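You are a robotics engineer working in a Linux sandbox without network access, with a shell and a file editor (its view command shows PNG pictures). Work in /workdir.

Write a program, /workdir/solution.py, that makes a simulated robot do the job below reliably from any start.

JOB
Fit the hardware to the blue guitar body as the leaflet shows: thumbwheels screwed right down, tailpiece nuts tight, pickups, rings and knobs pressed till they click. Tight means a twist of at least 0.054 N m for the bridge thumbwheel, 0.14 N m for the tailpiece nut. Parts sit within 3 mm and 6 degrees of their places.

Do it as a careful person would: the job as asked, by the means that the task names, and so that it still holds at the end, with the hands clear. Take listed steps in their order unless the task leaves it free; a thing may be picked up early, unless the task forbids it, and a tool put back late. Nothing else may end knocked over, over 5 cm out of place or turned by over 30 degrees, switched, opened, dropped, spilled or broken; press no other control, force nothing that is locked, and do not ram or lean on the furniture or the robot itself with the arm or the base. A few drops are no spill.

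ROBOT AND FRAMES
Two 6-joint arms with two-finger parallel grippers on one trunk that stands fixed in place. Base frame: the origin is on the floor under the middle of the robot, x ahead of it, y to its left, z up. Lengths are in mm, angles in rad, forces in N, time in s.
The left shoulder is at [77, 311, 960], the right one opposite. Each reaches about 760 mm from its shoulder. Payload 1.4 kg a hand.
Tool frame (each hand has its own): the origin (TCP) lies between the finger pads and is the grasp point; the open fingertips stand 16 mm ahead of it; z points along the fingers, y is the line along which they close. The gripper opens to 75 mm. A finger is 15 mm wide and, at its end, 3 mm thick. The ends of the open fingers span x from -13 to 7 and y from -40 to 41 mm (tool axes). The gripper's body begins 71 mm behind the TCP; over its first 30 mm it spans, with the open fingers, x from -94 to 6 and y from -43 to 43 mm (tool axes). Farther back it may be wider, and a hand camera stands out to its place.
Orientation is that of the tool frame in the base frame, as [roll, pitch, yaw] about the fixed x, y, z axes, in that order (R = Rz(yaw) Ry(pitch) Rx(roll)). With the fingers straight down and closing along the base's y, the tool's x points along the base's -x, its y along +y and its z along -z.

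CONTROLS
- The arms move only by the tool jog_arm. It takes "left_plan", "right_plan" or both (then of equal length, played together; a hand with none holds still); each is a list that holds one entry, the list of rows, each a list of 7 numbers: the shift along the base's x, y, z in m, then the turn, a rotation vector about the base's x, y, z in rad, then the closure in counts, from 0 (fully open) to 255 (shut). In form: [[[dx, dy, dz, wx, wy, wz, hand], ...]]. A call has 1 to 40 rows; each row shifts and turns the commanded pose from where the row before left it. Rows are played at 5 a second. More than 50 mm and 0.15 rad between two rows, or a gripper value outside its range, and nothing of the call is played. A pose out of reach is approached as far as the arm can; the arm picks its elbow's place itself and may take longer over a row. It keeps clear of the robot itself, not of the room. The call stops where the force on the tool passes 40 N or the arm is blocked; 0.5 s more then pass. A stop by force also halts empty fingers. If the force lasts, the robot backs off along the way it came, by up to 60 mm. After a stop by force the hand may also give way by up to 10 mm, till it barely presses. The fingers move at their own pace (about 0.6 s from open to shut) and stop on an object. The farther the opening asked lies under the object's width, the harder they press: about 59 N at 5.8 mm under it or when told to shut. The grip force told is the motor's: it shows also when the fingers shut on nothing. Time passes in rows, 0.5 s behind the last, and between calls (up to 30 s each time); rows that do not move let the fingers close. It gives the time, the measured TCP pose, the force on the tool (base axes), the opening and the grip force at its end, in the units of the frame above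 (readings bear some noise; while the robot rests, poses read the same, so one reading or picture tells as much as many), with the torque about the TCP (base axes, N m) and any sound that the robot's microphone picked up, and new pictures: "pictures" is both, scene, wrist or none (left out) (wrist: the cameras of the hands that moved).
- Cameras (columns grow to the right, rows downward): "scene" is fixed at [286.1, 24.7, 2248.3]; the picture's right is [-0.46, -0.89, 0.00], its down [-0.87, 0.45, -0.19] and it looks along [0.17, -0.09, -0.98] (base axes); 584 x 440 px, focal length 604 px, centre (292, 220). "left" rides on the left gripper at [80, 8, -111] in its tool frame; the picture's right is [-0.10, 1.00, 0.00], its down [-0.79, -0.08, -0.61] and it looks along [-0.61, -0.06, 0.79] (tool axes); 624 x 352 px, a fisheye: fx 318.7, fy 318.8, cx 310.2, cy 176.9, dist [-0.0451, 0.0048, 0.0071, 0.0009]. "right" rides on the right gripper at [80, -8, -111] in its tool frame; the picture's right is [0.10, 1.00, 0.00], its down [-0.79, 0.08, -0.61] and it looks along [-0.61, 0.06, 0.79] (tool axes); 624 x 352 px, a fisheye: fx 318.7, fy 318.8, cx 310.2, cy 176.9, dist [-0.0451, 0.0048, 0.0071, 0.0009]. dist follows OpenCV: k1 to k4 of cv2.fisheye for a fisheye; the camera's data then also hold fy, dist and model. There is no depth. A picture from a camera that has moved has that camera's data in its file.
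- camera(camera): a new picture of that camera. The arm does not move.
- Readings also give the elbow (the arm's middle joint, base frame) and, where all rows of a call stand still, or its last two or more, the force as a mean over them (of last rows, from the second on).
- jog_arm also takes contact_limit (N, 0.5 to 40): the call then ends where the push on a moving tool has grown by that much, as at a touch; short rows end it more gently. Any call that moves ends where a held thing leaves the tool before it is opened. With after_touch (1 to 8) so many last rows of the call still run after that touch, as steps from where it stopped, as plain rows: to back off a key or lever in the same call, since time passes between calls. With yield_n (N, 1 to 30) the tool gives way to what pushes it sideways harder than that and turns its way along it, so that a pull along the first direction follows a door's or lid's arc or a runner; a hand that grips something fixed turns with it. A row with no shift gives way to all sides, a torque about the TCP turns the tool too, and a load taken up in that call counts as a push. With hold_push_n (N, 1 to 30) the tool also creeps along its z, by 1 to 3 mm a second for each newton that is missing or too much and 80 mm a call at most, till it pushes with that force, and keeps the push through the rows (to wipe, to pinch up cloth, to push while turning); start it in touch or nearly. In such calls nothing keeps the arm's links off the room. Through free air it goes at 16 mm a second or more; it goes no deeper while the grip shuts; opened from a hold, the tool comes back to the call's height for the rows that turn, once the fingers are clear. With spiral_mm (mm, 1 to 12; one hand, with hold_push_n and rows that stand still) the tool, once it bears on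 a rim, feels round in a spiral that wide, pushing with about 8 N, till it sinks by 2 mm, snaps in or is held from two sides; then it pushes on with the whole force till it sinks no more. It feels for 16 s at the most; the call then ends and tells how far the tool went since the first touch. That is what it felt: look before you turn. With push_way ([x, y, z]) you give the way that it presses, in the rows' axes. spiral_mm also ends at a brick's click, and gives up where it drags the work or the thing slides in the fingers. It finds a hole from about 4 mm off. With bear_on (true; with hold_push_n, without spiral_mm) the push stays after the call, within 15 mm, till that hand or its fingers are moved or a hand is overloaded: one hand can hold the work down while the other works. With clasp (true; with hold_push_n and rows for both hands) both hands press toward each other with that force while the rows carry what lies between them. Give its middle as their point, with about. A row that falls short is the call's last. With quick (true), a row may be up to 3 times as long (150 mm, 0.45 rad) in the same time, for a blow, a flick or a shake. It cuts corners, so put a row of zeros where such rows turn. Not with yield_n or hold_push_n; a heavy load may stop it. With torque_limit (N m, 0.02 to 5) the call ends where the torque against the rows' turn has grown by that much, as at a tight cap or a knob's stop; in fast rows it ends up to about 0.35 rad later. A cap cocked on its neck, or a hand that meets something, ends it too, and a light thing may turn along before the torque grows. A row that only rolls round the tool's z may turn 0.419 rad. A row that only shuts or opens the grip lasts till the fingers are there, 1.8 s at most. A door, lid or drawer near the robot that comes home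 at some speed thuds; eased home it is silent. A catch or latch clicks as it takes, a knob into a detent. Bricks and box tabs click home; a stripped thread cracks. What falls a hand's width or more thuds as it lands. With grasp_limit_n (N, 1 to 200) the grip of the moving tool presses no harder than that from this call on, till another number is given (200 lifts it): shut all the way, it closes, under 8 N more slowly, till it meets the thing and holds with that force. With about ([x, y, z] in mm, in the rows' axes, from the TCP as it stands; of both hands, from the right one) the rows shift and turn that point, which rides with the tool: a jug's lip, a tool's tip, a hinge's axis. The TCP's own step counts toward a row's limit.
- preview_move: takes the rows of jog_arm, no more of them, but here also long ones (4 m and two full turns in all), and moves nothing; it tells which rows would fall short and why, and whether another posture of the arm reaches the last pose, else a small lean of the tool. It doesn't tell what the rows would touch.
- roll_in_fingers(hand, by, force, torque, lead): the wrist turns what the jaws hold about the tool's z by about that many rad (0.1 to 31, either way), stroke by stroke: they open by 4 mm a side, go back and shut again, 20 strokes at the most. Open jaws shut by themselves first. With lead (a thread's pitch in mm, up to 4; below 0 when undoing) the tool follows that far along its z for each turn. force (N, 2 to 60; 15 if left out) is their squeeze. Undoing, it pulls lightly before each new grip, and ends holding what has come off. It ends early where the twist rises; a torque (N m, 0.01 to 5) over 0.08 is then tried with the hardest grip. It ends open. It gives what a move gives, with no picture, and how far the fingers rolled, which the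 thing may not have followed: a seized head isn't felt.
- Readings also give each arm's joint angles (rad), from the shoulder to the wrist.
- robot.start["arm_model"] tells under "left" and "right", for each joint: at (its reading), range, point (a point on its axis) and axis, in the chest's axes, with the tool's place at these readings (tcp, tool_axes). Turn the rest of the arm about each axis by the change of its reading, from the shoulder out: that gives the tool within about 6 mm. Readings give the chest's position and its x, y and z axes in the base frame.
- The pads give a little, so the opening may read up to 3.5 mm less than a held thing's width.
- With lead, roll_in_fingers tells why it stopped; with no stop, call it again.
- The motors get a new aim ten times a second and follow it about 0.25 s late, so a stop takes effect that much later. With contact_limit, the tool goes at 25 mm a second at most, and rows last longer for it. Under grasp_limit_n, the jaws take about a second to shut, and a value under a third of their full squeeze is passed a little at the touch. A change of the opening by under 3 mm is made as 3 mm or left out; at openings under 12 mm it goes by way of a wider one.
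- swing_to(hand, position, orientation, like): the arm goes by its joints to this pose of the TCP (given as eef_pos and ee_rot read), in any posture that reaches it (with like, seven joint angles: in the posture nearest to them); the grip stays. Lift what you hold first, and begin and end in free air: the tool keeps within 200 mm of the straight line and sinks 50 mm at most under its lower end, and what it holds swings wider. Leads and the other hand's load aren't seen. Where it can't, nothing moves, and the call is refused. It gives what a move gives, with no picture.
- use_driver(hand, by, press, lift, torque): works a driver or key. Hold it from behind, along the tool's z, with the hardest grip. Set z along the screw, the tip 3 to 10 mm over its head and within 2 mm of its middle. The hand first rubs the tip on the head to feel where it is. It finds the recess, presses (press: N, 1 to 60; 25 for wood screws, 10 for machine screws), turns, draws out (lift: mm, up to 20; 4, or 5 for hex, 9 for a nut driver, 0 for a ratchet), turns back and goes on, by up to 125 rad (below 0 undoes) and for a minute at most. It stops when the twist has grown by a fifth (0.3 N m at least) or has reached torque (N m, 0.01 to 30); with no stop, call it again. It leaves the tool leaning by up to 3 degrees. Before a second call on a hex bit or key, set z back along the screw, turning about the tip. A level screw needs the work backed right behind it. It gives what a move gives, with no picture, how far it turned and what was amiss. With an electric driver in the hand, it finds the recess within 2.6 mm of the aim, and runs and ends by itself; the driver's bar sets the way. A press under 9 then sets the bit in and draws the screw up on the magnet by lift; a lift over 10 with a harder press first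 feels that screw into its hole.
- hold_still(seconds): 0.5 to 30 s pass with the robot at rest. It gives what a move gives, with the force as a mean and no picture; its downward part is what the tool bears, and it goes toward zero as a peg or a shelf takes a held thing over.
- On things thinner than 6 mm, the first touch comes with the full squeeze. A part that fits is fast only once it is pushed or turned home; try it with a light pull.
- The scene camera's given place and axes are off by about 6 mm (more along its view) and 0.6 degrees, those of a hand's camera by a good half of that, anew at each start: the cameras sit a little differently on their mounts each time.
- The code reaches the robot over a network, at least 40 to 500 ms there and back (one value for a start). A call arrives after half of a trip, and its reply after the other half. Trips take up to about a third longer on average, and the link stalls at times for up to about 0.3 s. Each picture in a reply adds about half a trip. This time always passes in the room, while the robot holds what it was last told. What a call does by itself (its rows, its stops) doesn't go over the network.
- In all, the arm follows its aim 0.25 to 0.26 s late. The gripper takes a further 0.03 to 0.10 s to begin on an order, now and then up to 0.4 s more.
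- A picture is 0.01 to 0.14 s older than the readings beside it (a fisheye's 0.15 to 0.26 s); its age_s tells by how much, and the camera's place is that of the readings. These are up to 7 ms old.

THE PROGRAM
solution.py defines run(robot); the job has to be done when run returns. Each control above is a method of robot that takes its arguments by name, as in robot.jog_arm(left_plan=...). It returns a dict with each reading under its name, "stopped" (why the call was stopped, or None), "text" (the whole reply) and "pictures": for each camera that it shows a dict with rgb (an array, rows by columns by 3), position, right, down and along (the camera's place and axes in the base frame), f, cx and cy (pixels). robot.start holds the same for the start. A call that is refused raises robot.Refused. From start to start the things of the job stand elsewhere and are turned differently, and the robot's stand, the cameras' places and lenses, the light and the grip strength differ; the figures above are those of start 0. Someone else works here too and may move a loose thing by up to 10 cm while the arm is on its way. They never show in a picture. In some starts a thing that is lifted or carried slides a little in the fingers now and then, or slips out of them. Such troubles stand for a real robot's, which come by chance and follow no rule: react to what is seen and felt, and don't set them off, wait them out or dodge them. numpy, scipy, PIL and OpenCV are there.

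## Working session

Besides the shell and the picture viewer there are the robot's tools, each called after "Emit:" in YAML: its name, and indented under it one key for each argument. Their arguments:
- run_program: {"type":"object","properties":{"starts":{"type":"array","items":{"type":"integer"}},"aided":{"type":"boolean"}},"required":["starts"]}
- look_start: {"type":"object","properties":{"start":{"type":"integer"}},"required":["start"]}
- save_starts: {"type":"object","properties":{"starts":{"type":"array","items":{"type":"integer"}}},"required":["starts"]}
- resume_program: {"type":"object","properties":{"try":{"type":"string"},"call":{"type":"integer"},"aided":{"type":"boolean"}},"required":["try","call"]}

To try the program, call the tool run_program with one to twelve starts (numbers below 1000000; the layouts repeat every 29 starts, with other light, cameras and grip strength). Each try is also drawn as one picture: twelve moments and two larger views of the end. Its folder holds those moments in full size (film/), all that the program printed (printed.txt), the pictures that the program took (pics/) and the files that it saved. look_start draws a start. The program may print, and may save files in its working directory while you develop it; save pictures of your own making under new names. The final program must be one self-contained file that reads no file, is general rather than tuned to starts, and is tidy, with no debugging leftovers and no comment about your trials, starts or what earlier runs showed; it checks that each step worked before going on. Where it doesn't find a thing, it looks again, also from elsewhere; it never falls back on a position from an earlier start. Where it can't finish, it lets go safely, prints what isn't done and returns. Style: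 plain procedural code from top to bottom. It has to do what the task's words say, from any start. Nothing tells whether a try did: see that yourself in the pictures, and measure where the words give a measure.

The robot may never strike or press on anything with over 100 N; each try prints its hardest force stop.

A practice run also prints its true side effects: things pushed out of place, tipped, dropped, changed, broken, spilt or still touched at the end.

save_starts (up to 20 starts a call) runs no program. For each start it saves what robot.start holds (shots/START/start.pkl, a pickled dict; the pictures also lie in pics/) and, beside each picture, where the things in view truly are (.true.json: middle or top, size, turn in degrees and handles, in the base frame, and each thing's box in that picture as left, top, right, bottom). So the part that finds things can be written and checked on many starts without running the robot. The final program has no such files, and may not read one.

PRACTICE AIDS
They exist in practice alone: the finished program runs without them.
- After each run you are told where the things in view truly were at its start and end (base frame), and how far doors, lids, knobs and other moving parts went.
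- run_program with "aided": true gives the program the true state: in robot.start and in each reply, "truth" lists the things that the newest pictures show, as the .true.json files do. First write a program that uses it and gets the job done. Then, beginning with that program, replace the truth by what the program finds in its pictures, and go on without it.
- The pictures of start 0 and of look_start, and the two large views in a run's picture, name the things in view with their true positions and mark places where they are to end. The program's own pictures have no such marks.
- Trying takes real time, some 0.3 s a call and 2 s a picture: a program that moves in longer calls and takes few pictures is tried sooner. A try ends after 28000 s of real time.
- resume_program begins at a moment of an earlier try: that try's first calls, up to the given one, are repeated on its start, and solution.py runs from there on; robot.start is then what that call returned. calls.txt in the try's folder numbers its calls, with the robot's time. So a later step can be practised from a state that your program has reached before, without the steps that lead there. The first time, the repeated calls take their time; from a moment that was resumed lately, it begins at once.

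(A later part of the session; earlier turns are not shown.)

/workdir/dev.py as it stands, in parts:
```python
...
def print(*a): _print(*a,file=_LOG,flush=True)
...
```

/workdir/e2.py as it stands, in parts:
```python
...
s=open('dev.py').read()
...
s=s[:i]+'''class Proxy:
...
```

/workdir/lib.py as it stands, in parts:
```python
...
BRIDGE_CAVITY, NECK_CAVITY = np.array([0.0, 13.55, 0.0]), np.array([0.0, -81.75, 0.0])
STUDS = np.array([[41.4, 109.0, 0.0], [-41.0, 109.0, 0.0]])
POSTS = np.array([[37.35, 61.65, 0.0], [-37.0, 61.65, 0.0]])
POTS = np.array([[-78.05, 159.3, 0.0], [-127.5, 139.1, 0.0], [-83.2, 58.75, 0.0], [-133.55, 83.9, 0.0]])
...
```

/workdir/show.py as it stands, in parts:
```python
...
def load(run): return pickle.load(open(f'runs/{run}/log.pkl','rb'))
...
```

Emit:
run_program:
  starts: [422,455,486,516,546,580,610,642,678,710,750,781]
  aided: false

```text
start 422: the program ran to its end; ended at 1698 s after 1170 calls; force stops 0; side effects: none; picture: runs/041_start422/film.png
truly, at the start (base frame, mm): saddle bridge middle [377.0, -383.0, 753.0], turned -91.0 degrees; stop tailpiece middle [379.0, -303.0, 753.0], turned -91.0 degrees; silver neck pickup middle [593.0, -386.0, 760.0], turned -91.0 degrees; pickup ring middle [488.0, -385.0, 750.0], turned -91.0 degrees; black bridge pickup middle [595.0, -306.0, 760.0], turned -91.0 degrees; pickup ring middle [490.0, -305.0, 750.0], turned -91.0 degrees; bridge thumbwheel middle [573.0, 384.0, 756.0], turned -88.0 degrees; tailpiece nut middle [475.0, 403.0, 753.0], turned 84.0 degrees; gold volume knob middle [433.0, 379.0, 754.0], turned -88.0 degrees; black tone knob middle [363.0, 523.0, 748.0], turned 154.0 degrees; bridge thumbwheel middle [576.0, 308.0, 756.0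], turned -88.0 degrees; tailpiece nut middle [506.0, 305.0, 753.0], turned -88.0 degrees; gold volume knob middle [436.0, 303.0, 754.0], turned -88.0 degrees; black tone knob middle [366.0, 301.0, 754.0], turned -88.0 degrees; hand microphone middle [184.0, 469.0, 774.0], turned 94.0 degrees; cassette winder crank middle [190.0, 684.0, 792.0], turned to -0.0 degrees (shut 0.0, open 360.0)
truly, at the end (base frame, mm): saddle bridge middle [412.0, 59.0, 801.0], turned -61.0 degrees; stop tailpiece middle [389.0, 100.0, 796.0], turned -61.0 degrees; silver neck pickup middle [483.0, -64.0, 783.0], turned -61.0 degrees; pickup ring middle [483.0, -64.0, 789.0], turned -61.0 degrees; black bridge pickup middle [436.0, 19.0, 783.0], turned -61.0 degrees; pickup ring middle [436.0, 19.0, 789.0], turned -62.0 degrees; bridge thumbwheel middle [380.0, 42.0, 791.0], turned -128.0 degrees; tailpiece nut middle [354.0, 82.0, 810.0], turned 34.0 degrees; gold volume knob middle [342.0, 17.0, 795.0], turned -134.0 degrees; black tone knob middle [264.0, 66.0, 795.0], turned 72.0 degrees; bridge thumbwheel middle [445.0, 79.0, 791.0], turned -117.0 degrees; tailpiece nut middle [426.0, 122.0, 810.0], turned -125.0 degrees; gold volume knob middle [286.0, 15.0, 795.0], turned -141.0 degrees; black tone knob middle [297.0, 107.0, 795.0], turned -129.0 degrees; hand microphone middle [184.0, 469.0, 774.0], turned 94.0 degrees; knob tray middle [469.0, 342.0, 749.0], turned -88.0 degrees
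truly, parts that move: cassette winder crank turns from 0 (shut) to 360 (open) degrees: -0 at the start, -0 to -0 on the way, -0 at the end
All parts are fitted.

start 455: the program ran to its end; ended at 2034 s after 1165 calls; force stops 0; side effects: none; picture: runs/041_start455/film.png
truly, at the start (base frame, mm): saddle bridge middle [382.0, -330.0, 753.0], turned -90.0 degrees; stop tailpiece middle [382.0, -250.0, 753.0], turned -90.0 degrees; silver neck pickup middle [598.0, -330.0, 760.0], turned -90.0 degrees; pickup ring middle [493.0, -330.0, 750.0], turned -90.0 degrees; black bridge pickup middle [598.0, -250.0, 760.0], turned -90.0 degrees; pickup ring middle [493.0, -250.0, 750.0], turned -90.0 degrees; bridge thumbwheel middle [583.0, 426.0, 756.0], turned -90.0 degrees; tailpiece nut middle [476.0, 506.0, 747.0], turned -105.0 degrees; gold volume knob middle [419.0, 506.0, 748.0], turned 104.0 degrees; black tone knob middle [389.0, 459.0, 754.0], turned 76.0 degrees; bridge thumbwheel middle [583.0, 350.0, 756.0], turned -90.0 degrees; tailpiece nut middle [534.0, 345.0, 753.0], turned -84.0 degrees; gold volume knob middle [456.0, 320.0, 754.0], turned 135.0 degrees; black tone knob middle [335.0, 346.0, 754.0], turned 29.0 degrees; hand microphone middle [184.0, 519.0, 774.0], turned 94.0 degrees; cassette winder crank middle [190.0, 734.0, 792.0], turned to -0.0 degrees (shut 0.0, open 360.0)
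truly, at the end (base frame, mm): saddle bridge middle [406.0, 107.0, 801.0], turned -59.0 degrees; stop tailpiece middle [381.0, 146.0, 796.0], turned -59.0 degrees; silver neck pickup middle [480.0, -15.0, 783.0], turned -59.0 degrees; pickup ring middle [480.0, -15.0, 789.0], turned -59.0 degrees; black bridge pickup middle [431.0, 66.0, 783.0], turned -59.0 degrees; pickup ring middle [431.0, 66.0, 789.0], turned -58.0 degrees; bridge thumbwheel middle [374.0, 88.0, 791.0], turned -126.0 degrees; tailpiece nut middle [346.0, 126.0, 810.0], turned -178.0 degrees; gold volume knob middle [337.0, 61.0, 795.0], turned 3.0 degrees; black tone knob middle [257.0, 107.0, 795.0], turned 1.0 degrees; bridge thumbwheel middle [437.0, 126.0, 791.0], turned 128.0 degrees; tailpiece nut middle [416.0, 169.0, 810.0], turned -110.0 degrees; gold volume knob middle [281.0, 57.0, 795.0], turned 87.0 degrees; black tone knob middle [289.0, 149.0, 795.0], turned -5.0 degrees; knob tray middle [478.0, 388.0, 749.0], turned -90.0 degrees; hand microphone middle [184.0, 519.0, 774.0], turned 94.0 degrees
truly, parts that move: cassette winder crank turns from 0 (shut) to 360 (open) degrees: -0 at the start, -0 to -0 on the way, -0 at the end
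All parts are fitted.

start 486: the program ran to its end; ended at 1641 s after 1129 calls; force stops 0; side effects: none; picture: runs/041_start486/film.png
truly, at the start (base frame, mm): saddle bridge middle [393.0, -333.0, 753.0], turned -89.0 degrees; stop tailpiece middle [391.0, -253.0, 753.0], turned -89.0 degrees; silver neck pickup middle [609.0, -328.0, 760.0], turned -89.0 degrees; pickup ring middle [504.0, -331.0, 750.0], turned -89.0 degrees; black bridge pickup middle [616.0, -241.0, 760.0], turned 51.0 degrees; pickup ring middle [502.0, -251.0, 750.0], turned -89.0 degrees; bridge thumbwheel middle [568.0, 466.0, 756.0], turned -86.0 degrees; tailpiece nut middle [528.0, 466.0, 753.0], turned 54.0 degrees; gold volume knob middle [464.0, 451.0, 754.0], turned 116.0 degrees; black tone knob middle [358.0, 452.0, 754.0], turned -86.0 degrees; bridge thumbwheel middle [573.0, 390.0, 756.0], turned -86.0 degrees; tailpiece nut middle [530.0, 352.0, 753.0], turned -24.0 degrees; gold volume knob middle [455.0, 358.0, 754.0], turned 32.0 degrees; black tone knob middle [334.0, 341.0, 754.0], turned 112.0 degrees; pickup tray middle [495.0, -291.0, 746.0], turned -89.0 degrees; knob tray middle [466.0, 421.0, 749.0], turned -86.0 degrees
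truly, at the end (base frame, mm): saddle bridge middle [406.0, 107.0, 801.0], turned -59.0 degrees; stop tailpiece middle [382.0, 148.0, 796.0], turned -59.0 degrees; silver neck pickup middle [480.0, -14.0, 783.0], turned -59.0 degrees; pickup ring middle [480.0, -14.0, 789.0], turned -59.0 degrees; black bridge pickup middle [431.0, 67.0, 783.0], turned 120.0 degrees; pickup ring middle [431.0, 67.0, 789.0], turned -59.0 degrees; bridge thumbwheel middle [438.0, 128.0, 791.0], turned -135.0 degrees; tailpiece nut middle [347.0, 128.0, 810.0], turned -20.0 degrees; gold volume knob middle [337.0, 63.0, 795.0], turned 45.0 degrees; black tone knob middle [290.0, 151.0, 795.0], turned -150.0 degrees; bridge thumbwheel middle [375.0, 89.0, 791.0], turned -121.0 degrees; tailpiece nut middle [418.0, 170.0, 810.0], turned -55.0 degrees; gold volume knob middle [281.0, 59.0, 795.0], turned -16.0 degrees; black tone knob middle [258.0, 109.0, 795.0], turned 66.0 degrees; knob tray middle [465.0, 421.0, 749.0], turned -86.0 degrees; pickup tray middle [495.0, -291.0, 746.0], turned -89.0 degrees
All parts are fitted.

start 516: the program ran to its end; ended at 2109 s after 1401 calls; force stops 0; side effects: none; picture: runs/041_start516/film.png
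truly, at the start (base frame, mm): saddle bridge middle [421.0, -483.0, 753.0], turned -92.0 degrees; stop tailpiece middle [423.0, -403.0, 753.0], turned -92.0 degrees; silver neck pickup middle [648.0, -477.0, 760.0], turned 102.0 degrees; pickup ring middle [532.0, -486.0, 750.0], turned -92.0 degrees; black bridge pickup middle [639.0, -409.0, 760.0], turned -92.0 degrees; pickup ring middle [534.0, -406.0, 750.0], turned -92.0 degrees; bridge thumbwheel middle [633.0, 276.0, 756.0], turned -90.0 degrees; tailpiece nut middle [579.0, 360.0, 747.0], turned -174.0 degrees; gold volume knob middle [485.0, 293.0, 754.0], turned -12.0 degrees; black tone knob middle [423.0, 276.0, 754.0], turned -90.0 degrees; bridge thumbwheel middle [633.0, 200.0, 756.0], turned -90.0 degrees; tailpiece nut middle [543.0, 165.0, 753.0], turned 14.0 degrees; gold volume knob middle [468.0, 173.0, 754.0], turned -14.0 degrees; black tone knob middle [423.0, 200.0, 754.0], turned -90.0 degrees; hand microphone middle [234.0, 369.0, 774.0], turned 94.0 degrees; cassette winder crank middle [240.0, 584.0, 792.0], turned to -0.0 degrees (shut 0.0, open 360.0)
truly, at the end (base frame, mm): saddle bridge middle [464.0, -45.0, 801.0], turned -61.0 degrees; stop tailpiece middle [442.0, -6.0, 796.0], turned -61.0 degrees; silver neck pickup middle [535.0, -170.0, 783.0], turned 120.0 degrees; pickup ring middle [535.0, -170.0, 789.0], turned -61.0 degrees; black bridge pickup middle [489.0, -87.0, 783.0], turned -60.0 degrees; pickup ring middle [489.0, -87.0, 789.0], turned -61.0 degrees; bridge thumbwheel middle [433.0, -63.0, 791.0], turned -144.0 degrees; tailpiece nut middle [406.0, -25.0, 810.0], turned 132.0 degrees; gold volume knob middle [394.0, -89.0, 795.0], turned -61.0 degrees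; black tone knob middle [350.0, 1.0, 795.0], turned -136.0 degrees; bridge thumbwheel middle [497.0, -27.0, 791.0], turned -142.0 degrees; tailpiece nut middle [478.0, 16.0, 810.0], turned -2.0 degrees; gold volume knob middle [339.0, -92.0, 795.0], turned -39.0 degrees; black tone knob middle [317.0, -41.0, 795.0], turned -114.0 degrees; hand microphone middle [234.0, 369.0, 774.0], turned 94.0 degrees; cassette winder crank middle [240.0, 584.0, 792.0], turned to -0.0 degrees (shut 0.0, open 360.0)
truly, parts that move: cassette winder crank turns from 0 (shut) to 360 (open) degrees: -0 at the start, -0 to -0 on the way, -0 at the end
All parts are fitted.

start 546: the program ran to its end; ended at 1807 s after 1133 calls; force stops 0; side effects: none; picture: runs/041_start546/film.png
truly, at the start (base frame, mm): saddle bridge middle [439.0, -326.0, 753.0], turned -90.0 degrees; stop tailpiece middle [440.0, -246.0, 753.0], turned -90.0 degrees; silver neck pickup middle [655.0, -327.0, 760.0], turned -90.0 degrees; pickup ring middle [550.0, -327.0, 750.0], turned -90.0 degrees; black bridge pickup middle [648.0, -258.0, 760.0], turned 83.0 degrees; pickup ring middle [551.0, -247.0, 750.0], turned -90.0 degrees; bridge thumbwheel middle [633.0, 426.0, 756.0], turned -90.0 degrees; tailpiece nut middle [537.0, 461.0, 753.0], turned 109.0 degrees; gold volume knob middle [500.0, 509.0, 748.0], turned 150.0 degrees; black tone knob middle [446.0, 446.0, 754.0], turned 179.0 degrees; bridge thumbwheel middle [633.0, 350.0, 756.0], turned -90.0 degrees; tailpiece nut middle [555.0, 315.0, 753.0], turned -58.0 degrees; gold volume knob middle [494.0, 332.0, 754.0], turned -162.0 degrees; black tone knob middle [403.0, 336.0, 754.0], turned -30.0 degrees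; knob tray middle [528.0, 388.0, 749.0], turned -90.0 degrees; pickup tray middle [543.0, -287.0, 746.0], turned -90.0 degrees
truly, at the end (base frame, mm): saddle bridge middle [462.0, 112.0, 801.0], turned -60.0 degrees; stop tailpiece middle [440.0, 151.0, 796.0], turned -61.0 degrees; silver neck pickup middle [533.0, -13.0, 783.0], turned -60.0 degrees; pickup ring middle [486.0, 70.0, 789.0], turned -61.0 degrees; black bridge pickup middle [486.0, 70.0, 783.0], turned 120.0 degrees; pickup ring middle [533.0, -13.0, 789.0], turned -61.0 degrees; bridge thumbwheel middle [431.0, 93.0, 791.0], turned -120.0 degrees; tailpiece nut middle [404.0, 132.0, 810.0], turned 35.0 degrees; gold volume knob middle [336.0, 66.0, 795.0], turned 79.0 degrees; black tone knob middle [347.0, 158.0, 795.0], turned 122.0 degrees; bridge thumbwheel middle [495.0, 130.0, 791.0], turned -113.0 degrees; tailpiece nut middle [476.0, 173.0, 810.0], turned -87.0 degrees; gold volume knob middle [392.0, 68.0, 795.0], turned 163.0 degrees; black tone knob middle [315.0, 117.0, 795.0], turned -66.0 degrees; hand microphone middle [233.0, 519.0, 774.0], turned 94.0 degrees; knob tray middle [527.0, 388.0, 749.0], turned -90.0 degrees
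All parts are fitted.

start 580: the program ran to its end; ended at 2551 s after 1378 calls; force stops 0; side effects: none; picture: runs/041_start580/film.png
truly, at the start (base frame, mm): saddle bridge middle [436.0, -425.0, 753.0], turned -91.0 degrees; stop tailpiece middle [437.0, -345.0, 753.0], turned -91.0 degrees; silver neck pickup middle [652.0, -429.0, 760.0], turned -91.0 degrees; pickup ring middle [547.0, -427.0, 750.0], turned -91.0 degrees; black bridge pickup middle [653.0, -349.0, 760.0], turned -91.0 degrees; pickup ring middle [548.0, -347.0, 750.0], turned -91.0 degrees; bridge thumbwheel middle [633.0, 326.0, 756.0], turned -90.0 degrees; tailpiece nut middle [586.0, 344.0, 753.0], turned 125.0 degrees; gold volume knob middle [433.0, 404.0, 748.0], turned 175.0 degrees; black tone knob middle [383.0, 349.0, 754.0], turned 126.0 degrees; bridge thumbwheel middle [633.0, 250.0, 756.0], turned -90.0 degrees; tailpiece nut middle [589.0, 249.0, 753.0], turned -126.0 degrees; gold volume knob middle [465.0, 242.0, 754.0], turned 107.0 degrees; black tone knob middle [425.0, 229.0, 754.0], turned -90.0 degrees; hand microphone middle [233.0, 419.0, 774.0], turned 94.0 degrees; cassette winder crank middle [240.0, 634.0, 792.0], turned to -0.0 degrees (shut 0.0, open 360.0)
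truly, at the end (base frame, mm): saddle bridge middle [461.0, 4.0, 801.0], turned -61.0 degrees; stop tailpiece middle [439.0, 45.0, 796.0], turned -61.0 degrees; silver neck pickup middle [532.0, -120.0, 783.0], turned -61.0 degrees; pickup ring middle [485.0, -37.0, 789.0], turned -61.0 degrees; black bridge pickup middle [485.0, -37.0, 783.0], turned -61.0 degrees; pickup ring middle [532.0, -120.0, 789.0], turned -61.0 degrees; bridge thumbwheel middle [494.0, 23.0, 791.0], turned -125.0 degrees; tailpiece nut middle [403.0, 26.0, 810.0], turned 72.0 degrees; gold volume knob middle [335.0, -40.0, 795.0], turned -176.0 degrees; black tone knob middle [347.0, 52.0, 795.0], turned 85.0 degrees; bridge thumbwheel middle [430.0, -13.0, 791.0], turned -129.0 degrees; tailpiece nut middle [475.0, 66.0, 810.0], turned -162.0 degrees; gold volume knob middle [391.0, -38.0, 795.0], turned 61.0 degrees; black tone knob middle [314.0, 11.0, 795.0], turned -139.0 degrees; hand microphone middle [233.0, 419.0, 774.0], turned 94.0 degrees; pickup tray middle [540.0, -387.0, 746.0], turned -91.0 degrees
truly, parts that move: cassette winder crank turns from 0 (shut) to 360 (open) degrees: -0 at the start, -0 to -0 on the way, -0 at the end
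All parts are fitted.

start 610: the program ran to its end; ended at 2086 s after 1161 calls; force stops 0; side effects: none; picture: runs/041_start610/film.png
truly, at the start (base frame, mm): saddle bridge middle [359.0, -339.0, 753.0], turned -90.0 degrees; stop tailpiece middle [359.0, -259.0, 753.0], turned -90.0 degrees; silver neck pickup middle [586.0, -345.0, 760.0], turned -177.0 degrees; pickup ring middle [470.0, -339.0, 750.0], turned -90.0 degrees; black bridge pickup middle [575.0, -260.0, 760.0], turned -90.0 degrees; pickup ring middle [470.0, -259.0, 750.0], turned -90.0 degrees; bridge thumbwheel middle [583.0, 426.0, 756.0], turned -90.0 degrees; tailpiece nut middle [515.0, 454.0, 753.0], turned -93.0 degrees; gold volume knob middle [513.0, 506.0, 748.0], turned 93.0 degrees; black tone knob middle [385.0, 514.0, 748.0], turned -83.0 degrees; bridge thumbwheel middle [583.0, 350.0, 756.0], turned -90.0 degrees; tailpiece nut middle [513.0, 350.0, 753.0], turned -90.0 degrees; gold volume knob middle [437.0, 316.0, 754.0], turned 113.0 degrees; black tone knob middle [363.0, 344.0, 754.0], turned -169.0 degrees; hand microphone middle [183.0, 519.0, 774.0], turned 94.0 degrees; cassette winder crank middle [190.0, 734.0, 792.0], turned to -0.0 degrees (shut 0.0, open 360.0)
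truly, at the end (base frame, mm): saddle bridge middle [408.0, 106.0, 801.0], turned -59.0 degrees; stop tailpiece middle [383.0, 147.0, 796.0], turned -59.0 degrees; silver neck pickup middle [482.0, -15.0, 783.0], turned -58.0 degrees; pickup ring middle [482.0, -15.0, 789.0], turned -59.0 degrees; black bridge pickup middle [433.0, 67.0, 783.0], turned -59.0 degrees; pickup ring middle [433.0, 67.0, 789.0], turned -59.0 degrees; bridge thumbwheel middle [377.0, 89.0, 791.0], turned -125.0 degrees; tailpiece nut middle [349.0, 127.0, 810.0], turned -136.0 degrees; gold volume knob middle [283.0, 58.0, 795.0], turned -43.0 degrees; black tone knob middle [260.0, 108.0, 795.0], turned -156.0 degrees; bridge thumbwheel middle [440.0, 127.0, 791.0], turned -116.0 degrees; tailpiece nut middle [419.0, 169.0, 810.0], turned -119.0 degrees; gold volume knob middle [339.0, 62.0, 795.0], turned 72.0 degrees; black tone knob middle [291.0, 150.0, 795.0], turned 158.0 degrees; knob tray middle [478.0, 388.0, 749.0], turned -90.0 degrees; pickup tray middle [462.0, -299.0, 746.0], turned -90.0 degrees
truly, parts that move: cassette winder crank turns from 0 (shut) to 360 (open) degrees: -0 at the start, -0 to -0 on the way, -0 at the end
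All parts are fitted.

start 642: the program ran to its end; ended at 1941 s after 1328 calls; force stops 0; side effects: none; picture: runs/041_start642/film.png
truly, at the start (base frame, mm): saddle bridge middle [405.0, -320.0, 753.0], turned -92.0 degrees; stop tailpiece middle [408.0, -240.0, 753.0], turned -92.0 degrees; silver neck pickup middle [621.0, -328.0, 760.0], turned -92.0 degrees; pickup ring middle [516.0, -324.0, 750.0], turned -92.0 degrees; black bridge pickup middle [624.0, -248.0, 760.0], turned -92.0 degrees; pickup ring middle [519.0, -244.0, 750.0], turned -92.0 degrees; bridge thumbwheel middle [633.0, 426.0, 756.0], turned -90.0 degrees; tailpiece nut middle [522.0, 426.0, 753.0], turned 57.0 degrees; gold volume knob middle [537.0, 500.0, 748.0], turned 84.0 degrees; black tone knob middle [401.0, 432.0, 754.0], turned 24.0 degrees; bridge thumbwheel middle [633.0, 350.0, 756.0], turned -90.0 degrees; tailpiece nut middle [536.0, 330.0, 753.0], turned -93.0 degrees; gold volume knob middle [489.0, 341.0, 754.0], turned -160.0 degrees; black tone knob middle [402.0, 346.0, 754.0], turned 172.0 degrees; hand microphone middle [234.0, 519.0, 774.0], turned 94.0 degrees; pick dish middle [30.0, 520.0, 765.0], turned 90.0 degrees
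truly, at the end (base frame, mm): saddle bridge middle [455.0, 121.0, 801.0], turned -58.0 degrees; stop tailpiece middle [431.0, 162.0, 796.0], turned -58.0 degrees; silver neck pickup middle [531.0, 1.0, 783.0], turned -58.0 degrees; pickup ring middle [481.0, 82.0, 789.0], turned -59.0 degrees; black bridge pickup middle [481.0, 82.0, 783.0], turned -59.0 degrees; pickup ring middle [531.0, 1.0, 789.0], turned -59.0 degrees; bridge thumbwheel middle [487.0, 142.0, 791.0], turned -113.0 degrees; tailpiece nut middle [466.0, 184.0, 810.0], turned 34.0 degrees; gold volume knob middle [331.0, 72.0, 795.0], turned -46.0 degrees; black tone knob middle [338.0, 164.0, 795.0], turned -32.0 degrees; bridge thumbwheel middle [424.0, 103.0, 791.0], turned -117.0 degrees; tailpiece nut middle [396.0, 141.0, 810.0], turned -142.0 degrees; gold volume knob middle [387.0, 77.0, 795.0], turned 165.0 degrees; black tone knob middle [307.0, 122.0, 795.0], turned 136.0 degrees; hand microphone middle [234.0, 519.0, 774.0], turned 94.0 degrees; knob tray middle [527.0, 387.0, 749.0], turned -90.0 degrees
truly, parts that move: cassette winder crank turns from 0 (shut) to 360 (open) degrees: -0 at the start, -0 to -0 on the way, -0 at the end
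All parts are fitted.

start 678: the program ran to its end; ended at 1900 s after 1233 calls; force stops 0; side effects: none; picture: runs/041_start678/film.png
truly, at the start (base frame, mm): saddle bridge middle [425.0, -328.0, 753.0], turned -90.0 degrees; stop tailpiece middle [425.0, -248.0, 753.0], turned -90.0 degrees; silver neck pickup middle [641.0, -328.0, 760.0], turned -90.0 degrees; pickup ring middle [536.0, -328.0, 750.0], turned -90.0 degrees; black bridge pickup middle [641.0, -248.0, 760.0], turned -90.0 degrees; pickup ring middle [536.0, -248.0, 750.0], turned -90.0 degrees; bridge thumbwheel middle [633.0, 426.0, 756.0], turned -90.0 degrees; tailpiece nut middle [596.0, 509.0, 747.0], turned 164.0 degrees; gold volume knob middle [493.0, 426.0, 754.0], turned -90.0 degrees; black tone knob middle [394.0, 453.0, 754.0], turned -167.0 degrees; bridge thumbwheel middle [633.0, 350.0, 756.0], turned -90.0 degrees; tailpiece nut middle [534.0, 323.0, 753.0], turned -111.0 degrees; gold volume knob middle [493.0, 350.0, 754.0], turned -90.0 degrees; black tone knob middle [421.0, 341.0, 754.0], turned 145.0 degrees; hand microphone middle [234.0, 519.0, 774.0], turned 94.0 degrees; pick dish middle [30.0, 520.0, 765.0], turned 90.0 degrees
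truly, at the end (base frame, mm): saddle bridge middle [461.0, 111.0, 801.0], turned -62.0 degrees; stop tailpiece middle [439.0, 152.0, 796.0], turned -62.0 degrees; silver neck pickup middle [530.0, -14.0, 783.0], turned -62.0 degrees; pickup ring middle [485.0, 70.0, 789.0], turned -62.0 degrees; black bridge pickup middle [485.0, 70.0, 783.0], turned -62.0 degrees; pickup ring middle [530.0, -14.0, 789.0], turned -62.0 degrees; bridge thumbwheel middle [494.0, 129.0, 791.0], turned -112.0 degrees; tailpiece nut middle [403.0, 134.0, 810.0], turned 103.0 degrees; gold volume knob middle [334.0, 68.0, 795.0], turned -161.0 degrees; black tone knob middle [347.0, 160.0, 795.0], turned 136.0 degrees; bridge thumbwheel middle [429.0, 94.0, 791.0], turned -124.0 degrees; tailpiece nut middle [475.0, 173.0, 810.0], turned -138.0 degrees; gold volume knob middle [390.0, 70.0, 795.0], turned -125.0 degrees; black tone knob middle [313.0, 119.0, 795.0], turned 109.0 degrees; hand microphone middle [234.0, 519.0, 774.0], turned 94.0 degrees; knob tray middle [528.0, 388.0, 749.0], turned -90.0 degrees
truly, parts that move: cassette winder crank turns from 0 (shut) to 360 (open) degrees: -0 at the start, -0 to -0 on the way, -0 at the end
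All parts are fitted.

start 710: the program ran to its end; ended at 2193 s after 1212 calls; force stops 0; side effects: none; picture: runs/041_start710/film.png
truly, at the start (base frame, mm): saddle bridge middle [374.0, -436.0, 753.0], turned -88.0 degrees; stop tailpiece middle [372.0, -356.0, 753.0], turned -88.0 degrees; silver neck pickup middle [590.0, -429.0, 760.0], turned -88.0 degrees; pickup ring middle [485.0, -433.0, 750.0], turned -88.0 degrees; black bridge pickup middle [588.0, -349.0, 760.0], turned -88.0 degrees; pickup ring middle [483.0, -353.0, 750.0], turned -88.0 degrees; bridge thumbwheel middle [583.0, 326.0, 756.0], turned -90.0 degrees; tailpiece nut middle [479.0, 325.0, 753.0], turned 99.0 degrees; gold volume knob middle [443.0, 326.0, 754.0], turned -90.0 degrees; black tone knob middle [348.0, 340.0, 754.0], turned 102.0 degrees; bridge thumbwheel middle [583.0, 250.0, 756.0], turned -90.0 degrees; tailpiece nut middle [529.0, 213.0, 753.0], turned -159.0 degrees; gold volume knob middle [443.0, 250.0, 754.0], turned -90.0 degrees; black tone knob middle [373.0, 250.0, 754.0], turned -90.0 degrees; hand microphone middle [184.0, 419.0, 774.0], turned 94.0 degrees; cassette winder crank middle [190.0, 634.0, 792.0], turned to -0.0 degrees (shut 0.0, open 360.0)
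truly, at the end (base frame, mm): saddle bridge middle [412.0, 10.0, 801.0], turned -62.0 degrees; stop tailpiece middle [389.0, 52.0, 796.0], turned -62.0 degrees; silver neck pickup middle [479.0, -115.0, 783.0], turned -62.0 degrees; pickup ring middle [435.0, -31.0, 789.0], turned -62.0 degrees; black bridge pickup middle [435.0, -31.0, 783.0], turned -62.0 degrees; pickup ring middle [479.0, -115.0, 789.0], turned -62.0 degrees; bridge thumbwheel middle [445.0, 29.0, 791.0], turned -127.0 degrees; tailpiece nut middle [426.0, 72.0, 810.0], turned 56.0 degrees; gold volume knob middle [284.0, -32.0, 795.0], turned -147.0 degrees; black tone knob middle [298.0, 60.0, 795.0], turned 55.0 degrees; bridge thumbwheel middle [379.0, -6.0, 791.0], turned -136.0 degrees; tailpiece nut middle [354.0, 34.0, 810.0], turned 150.0 degrees; gold volume knob middle [340.0, -30.0, 795.0], turned -140.0 degrees; black tone knob middle [264.0, 20.0, 795.0], turned -146.0 degrees; hand microphone middle [184.0, 419.0, 774.0], turned 94.0 degrees; pickup tray middle [476.0, -393.0, 746.0], turned -88.0 degrees
truly, parts that move: cassette winder crank turns from 0 (shut) to 360 (open) degrees: -0 at the start, -0 to -0 on the way, -0 at the end
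All parts are fitted.

start 750: the program ran to its end; ended at 1930 s after 1419 calls; force stops 0; side effects: none; picture: runs/041_start750/film.png
truly, at the start (base frame, mm): saddle bridge middle [431.0, -434.0, 753.0], turned -88.0 degrees; stop tailpiece middle [429.0, -354.0, 753.0], turned -88.0 degrees; silver neck pickup middle [647.0, -427.0, 760.0], turned -88.0 degrees; pickup ring middle [542.0, -430.0, 750.0], turned -88.0 degrees; black bridge pickup middle [645.0, -347.0, 760.0], turned -88.0 degrees; pickup ring middle [540.0, -350.0, 750.0], turned -88.0 degrees; bridge thumbwheel middle [633.0, 326.0, 756.0], turned -90.0 degrees; tailpiece nut middle [582.0, 311.0, 753.0], turned -85.0 degrees; gold volume knob middle [549.0, 417.0, 748.0], turned 93.0 degrees; black tone knob middle [409.0, 399.0, 748.0], turned -71.0 degrees; bridge thumbwheel middle [633.0, 250.0, 756.0], turned -90.0 degrees; tailpiece nut middle [563.0, 250.0, 753.0], turned -90.0 degrees; gold volume knob middle [521.0, 225.0, 754.0], turned 103.0 degrees; black tone knob middle [423.0, 250.0, 754.0], turned -90.0 degrees; hand microphone middle [233.0, 419.0, 774.0], turned 94.0 degrees; cassette winder crank middle [240.0, 634.0, 792.0], turned to -0.0 degrees (shut 0.0, open 360.0)
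truly, at the end (base frame, mm): saddle bridge middle [466.0, 8.0, 801.0], turned -62.0 degrees; stop tailpiece middle [444.0, 50.0, 796.0], turned -62.0 degrees; silver neck pickup middle [534.0, -117.0, 783.0], turned -62.0 degrees; pickup ring middle [534.0, -117.0, 789.0], turned -62.0 degrees; black bridge pickup middle [489.0, -33.0, 783.0], turned -62.0 degrees; pickup ring middle [489.0, -33.0, 789.0], turned -62.0 degrees; bridge thumbwheel middle [499.0, 27.0, 791.0], turned -124.0 degrees; tailpiece nut middle [408.0, 31.0, 810.0], turned -130.0 degrees; gold volume knob middle [339.0, -34.0, 795.0], turned 42.0 degrees; black tone knob middle [318.0, 17.0, 795.0], turned 151.0 degrees; bridge thumbwheel middle [434.0, -8.0, 791.0], turned -130.0 degrees; tailpiece nut middle [480.0, 70.0, 810.0], turned -126.0 degrees; gold volume knob middle [394.0, -33.0, 795.0], turned 58.0 degrees; black tone knob middle [352.0, 58.0, 795.0], turned -130.0 degrees; hand microphone middle [233.0, 419.0, 774.0], turned 94.0 degrees; pickup tray middle [533.0, -391.0, 746.0], turned -88.0 degrees
truly, parts that move: cassette winder crank turns from 0 (shut) to 360 (open) degrees: -0 at the start, -0 to -0 on the way, -0 at the end
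All parts are fitted.

start 781: the program ran to its end; ended at 1746 s after 1292 calls; force stops 0; side effects: none; picture: runs/041_start781/film.png
truly, at the start (base frame, mm): saddle bridge middle [356.0, -430.0, 753.0], turned -92.0 degrees; stop tailpiece middle [359.0, -351.0, 753.0], turned -92.0 degrees; silver neck pickup middle [572.0, -439.0, 760.0], turned -92.0 degrees; pickup ring middle [467.0, -435.0, 750.0], turned -92.0 degrees; black bridge pickup middle [588.0, -365.0, 760.0], turned -8.0 degrees; pickup ring middle [470.0, -355.0, 750.0], turned -92.0 degrees; bridge thumbwheel middle [583.0, 326.0, 756.0], turned -90.0 degrees; tailpiece nut middle [526.0, 409.0, 747.0], turned 13.0 degrees; gold volume knob middle [432.0, 343.0, 754.0], turned -102.0 degrees; black tone knob middle [403.0, 408.0, 748.0], turned -129.0 degrees; bridge thumbwheel middle [583.0, 250.0, 756.0], turned -90.0 degrees; tailpiece nut middle [513.0, 250.0, 753.0], turned -90.0 degrees; gold volume knob middle [454.0, 227.0, 754.0], turned 155.0 degrees; black tone knob middle [366.0, 221.0, 754.0], turned -176.0 degrees; hand microphone middle [183.0, 419.0, 774.0], turned 94.0 degrees; cassette winder crank middle [190.0, 634.0, 792.0], turned to -0.0 degrees (shut 0.0, open 360.0)
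truly, at the end (base frame, mm): saddle bridge middle [416.0, 7.0, 801.0], turned -61.0 degrees; stop tailpiece middle [393.0, 48.0, 796.0], turned -61.0 degrees; silver neck pickup middle [485.0, -117.0, 783.0], turned -61.0 degrees; pickup ring middle [485.0, -117.0, 789.0], turned -61.0 degrees; black bridge pickup middle [440.0, -34.0, 783.0], turned -61.0 degrees; pickup ring middle [440.0, -34.0, 789.0], turned -61.0 degrees; bridge thumbwheel middle [384.0, -10.0, 791.0], turned -135.0 degrees; tailpiece nut middle [358.0, 30.0, 810.0], turned -11.0 degrees; gold volume knob middle [345.0, -35.0, 795.0], turned -153.0 degrees; black tone knob middle [268.0, 14.0, 795.0], turned 86.0 degrees; bridge thumbwheel middle [449.0, 26.0, 791.0], turned -128.0 degrees; tailpiece nut middle [430.0, 69.0, 810.0], turned -129.0 degrees; gold volume knob middle [289.0, -37.0, 795.0], turned 99.0 degrees; black tone knob middle [301.0, 56.0, 795.0], turned 138.0 degrees; hand microphone middle [183.0, 419.0, 774.0], turned 94.0 degrees; pickup tray middle [460.0, -394.0, 746.0], turned -92.0 degrees
truly, parts that move: cassette winder crank turns from 0 (shut) to 360 (open) degrees: -0 at the start, -0 to -0 on the way, -0 at the end
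All parts are fitted.
```

```bash
cd /workdir && cmp solution.py final_v2.py && cmp solution.py runs/041_start422/solution.py && echo same && cat > chk.py <<'EOF'
import numpy as np,glob,json,os,cv2,sys
from lib import STUDS,POSTS,POTS,BRIDGE_CAVITY,NECK_CAVITY
# bridge, tailpiece, silver, black, wheels x2, nuts x2, gold x2, black x2 (x, y), from the run's reply
E={422:[412,59,389,100,483,-64,436,19,380,42,445,79,354,82,426,122,342,17,286,15,264,66,297,107],
455:[406,107,381,146,480,-15,431,66,374,88,437,126,346,126,416,169,337,61,281,57,257,107,289,149],
486:[406,107,382,148,480,-14,431,67,438,128,375,89,347,128,418,170,337,63,281,59,290,151,258,109],
516:[464,-45,442,-6,535,-170,489,-87,433,-63,497,-27,406,-25,478,16,394,-89,339,-92,350,1,317,-41],
546:[462,112,440,151,533,-13,486,70,431,93,495,130,404,132,476,173,336,66,392,68,347,158,315,117],
580:[461,4,439,45,532,-120,485,-37,494,23,430,-13,403,26,475,66,335,-40,391,-38,347,52,314,11],
610:[408,106,383,147,482,-15,433,67,377,89,440,127,349,127,419,169,283,58,339,62,260,108,291,150],
642:[455,121,431,162,531,1,481,82,487,142,424,103,466,184,396,141,331,72,387,77,338,164,307,122],
678:[461,111,439,152,530,-14,485,70,494,129,429,94,403,134,475,173,334,68,390,70,347,160,313,119],
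710:[412,10,389,52,479,-115,435,-31,445,29,379,-6,426,72,354,34,284,-32,340,-30,298,60,264,20],
750:[466,8,444,50,534,-117,489,-33,499,27,434,-8,408,31,480,70,339,-34,394,-33,318,17,352,58],
781:[416,7,393,48,485,-117,440,-34,384,-10,449,26,358,30,430,69,345,-35,289,-37,268,14,301,56]}
M=np.array([POSTS.mean(0),STUDS.mean(0),NECK_CAVITY,BRIDGE_CAVITY,*POSTS,*STUDS,POTS[2],POTS[3],POTS[0],POTS[1]])[:,:2]@[1,1j]
for k,v in E.items():
    P=np.reshape(v,(-1,2))@[1,1j];best=None
    for m in range(16):
        Q=P.copy()
        for b in range(4):
            if m>>b&1: Q[[4+2*b,5+2*b]]=Q[[5+2*b,4+2*b]]
        r=np.sum((Q-Q.mean())*np.conj(M-M.mean()));r/=abs(r);e=np.abs(Q-Q.mean()-r*(M-M.mean()))
        if best is None or e.sum()<best.sum(): best=e
    d=f'runs/041_start{k}/pics/';takes=[];low=False
    for f in sorted([f for f in os.listdir(d) if f.endswith('json') and 'scene' not in f],key=lambda f:int(f.split('_')[0])):
        j=json.load(open(d+f));R=np.array([j['right'],j['down'],j['along']]).T;s=1 if 'left' in f else -1
        tcp=np.array(j['position'])+R@(np.array([[-.1*s,1,0],[-.79,-.08*s,-.61],[-.61,-.06*s,.79]])@-np.array([80,8*s,-111]))
        now=tcp[2]<792
        if now and not low: takes.append((int(f.split('_')[0]),f.split('_')[1][0],int(tcp[0]),int(tcp[1])))
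        if tcp[2]>805: low=False
        low=low or now
    print(k,'worst %.1f mm'%best.max(),len(takes),' '.join('%d%s(%d,%d)'%t for t in takes))
ims=[cv2.imread(f'runs/041_start{k}/film.png')[690:890,230:450] for k in E]
ims=[cv2.putText(cv2.resize(cv2.imread(sorted(glob.glob(f'runs/041_start{k}/pics/*_right.png'),key=lambda f:int(os.path.basename(f).split('_')[0]))[-1])[::-1,::-1].copy(),None,fx=.8,fy=.8),str(k),(5,20),0,.7,(255,255,255),2) for k in E]
cv2.imwrite('v/a.png',np.vstack([np.hstack(ims[i:i+3]) for i in range(0,12,3)]))
EOF
python3 chk.py
```

```text
same
422 worst 1.8 mm 14 173r(372,-345) 226l(576,307) 339l(574,383) 435r(379,-383) 497l(505,305) 634l(476,400) 781r(593,-307) 848r(591,-386) 903r(491,-304) 967r(490,-385) 1018l(366,300) 1069l(363,521) 1125l(433,377) 1180l(437,303)
455 worst 1.4 mm 14 147r(379,-250) 202l(583,349) 312l(583,424) 457r(390,-355) 505l(533,343) 635l(480,507) 780r(595,-250) 840r(596,-328) 889r(491,-251) 966r(492,-328) 1033l(334,345) 1083l(389,461) 1135l(422,510) 1186l(456,320)
486 worst 1.4 mm 14 143r(389,-253) 194l(568,459) 311l(572,387) 425r(392,-333) 470l(530,349) 593l(528,462) 726r(614,-238) 808r(605,-326) 863r(502,-250) 922r(503,-330) 978l(357,450) 1034l(334,342) 1080l(466,448) 1139l(453,357)
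516 worst 1.7 mm 15 146r(423,-405) 201l(632,196) 328l(632,272) 473r(420,-485) 540l(541,163) 706l(577,359) 969r(634,-412) 996r(621,-407) 1067r(643,-481) 1122r(532,-408) 1200r(532,-491) 1258l(424,276) 1311l(423,196) 1368l(484,291) 1427l(466,171)
546 worst 1.8 mm 14 142r(439,-243) 197l(630,351) 310l(630,426) 442r(428,-295) 488l(553,314) 610l(538,460) 748r(646,-254) 818r(653,-325) 885r(549,-325) 938r(551,-245) 993l(448,447) 1043l(402,336) 1097l(494,332) 1148l(502,510)
580 worst 1.5 mm 14 144r(435,-346) 212l(631,320) 358l(630,247) 527r(423,-382) 577l(588,246) 827l(586,339) 974r(649,-352) 1038r(646,-432) 1094r(545,-431) 1149r(546,-350) 1221l(383,347) 1284l(425,228) 1343l(464,241) 1400l(432,402)
610 worst 1.6 mm 15 146r(355,-259) 199l(582,350) 316l(583,424) 418r(356,-337) 436r(345,-271) 477l(513,349) 593l(514,451) 732r(572,-258) 826r(583,-341) 908r(469,-259) 959r(469,-337) 1018l(363,342) 1066l(386,511) 1123l(438,315) 1180l(515,504)
642 worst 1.7 mm 14 156r(408,-243) 214l(631,424) 445l(631,349) 566r(402,-316) 627l(520,425) 755l(535,328) 911r(630,-248) 980r(624,-326) 1051r(514,-318) 1109r(519,-246) 1178l(398,431) 1244l(401,345) 1289l(490,341) 1346l(532,491)
678 worst 1.3 mm 14 165r(421,-245) 213l(629,428) 344l(631,353) 463r(421,-328) 506l(534,324) 688l(680,517) 852r(638,-247) 912r(636,-328) 962r(534,-328) 1027r(535,-247) 1082l(395,454) 1138l(421,341) 1189l(493,351) 1245l(494,427)
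710 worst 1.4 mm 14 167r(370,-354) 223l(586,326) 348l(585,248) 459r(374,-436) 512l(481,324) 684l(531,207) 827r(585,-351) 886r(586,-429) 953r(485,-431) 1013r(427,-365) 1079l(349,340) 1126l(372,245) 1172l(445,245) 1228l(444,324)
750 worst 1.2 mm 14 148r(425,-355) 195l(632,327) 330l(631,250) 524r(427,-438) 570l(563,250) 822l(580,311) 981r(642,-345) 1045r(643,-426) 1139r(540,-352) 1198r(540,-433) 1263l(424,250) 1312l(410,402) 1363l(522,224) 1439l(550,420)
781 worst 1.5 mm 14 141r(359,-351) 210l(583,246) 423l(584,324) 548r(356,-431) 595l(514,247) 728l(526,408) 885r(587,-367) 975r(569,-438) 1024r(470,-355) 1080r(467,-433) 1145l(366,217) 1197l(404,411) 1246l(434,342) 1306l(455,224)
```

View /workdir/v/a.png

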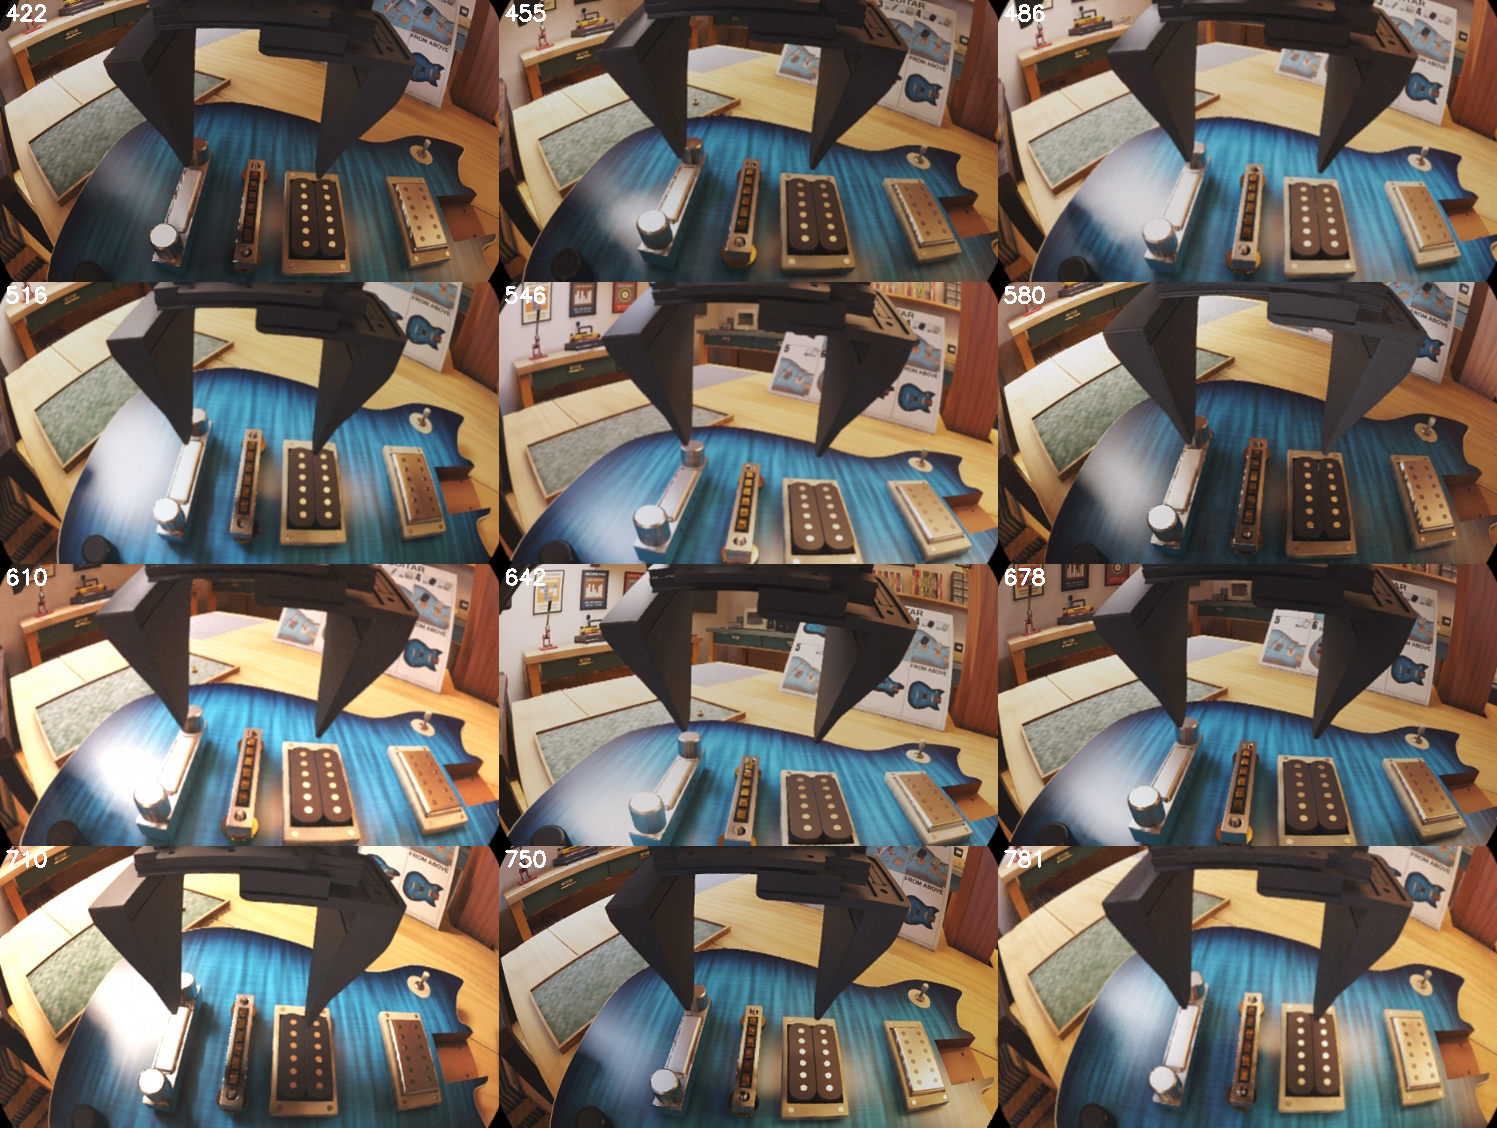

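```bash
cd /workdir && cmp solution.py final_v2.py && echo same && wc -l solution.py && ls runs | grep 041 && cat vp.py && cat runs/041_start516/printed.txt && cat runs/041_start610/printed.txt && cat runs/041_start455/printed.txt
```

```text
same
1377 solution.py
041_start422
041_start455
041_start486
041_start516
041_start546
041_start580
041_start610
041_start642
041_start678
041_start710
041_start750
041_start781
import sys,cv2,numpy as np,glob
# vp.py RUN K COLS names...  (montage of the program's own pictures, turned upright, cropped if CROP is set)
import os
run,k,cols=sys.argv[1],float(sys.argv[2]),int(sys.argv[3]);ims=[]
for n in sys.argv[4:]:
    f=glob.glob(f'/workdir/runs/{run}/pics/{n}_*.png')[0];im=cv2.imread(f)[::-1,::-1]
    if 'CROP' in os.environ:
        x0,y0,x1,y1=map(int,os.environ['CROP'].split(','));im=im[y0:y1,x0:x1]
    im=cv2.resize(np.ascontiguousarray(im),None,fx=k,fy=k,interpolation=cv2.INTER_CUBIC);cv2.putText(im,n,(5,18),0,.6,(255,255,255),2);ims.append(im)
while len(ims)%cols: ims.append(0*ims[0])
cv2.imwrite('/workdir/v/a.png',np.vstack([np.hstack(ims[i:i+cols]) for i in range(0,len(ims),cols)]))
All parts are fitted.
All parts are fitted.
All parts are fitted.
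```

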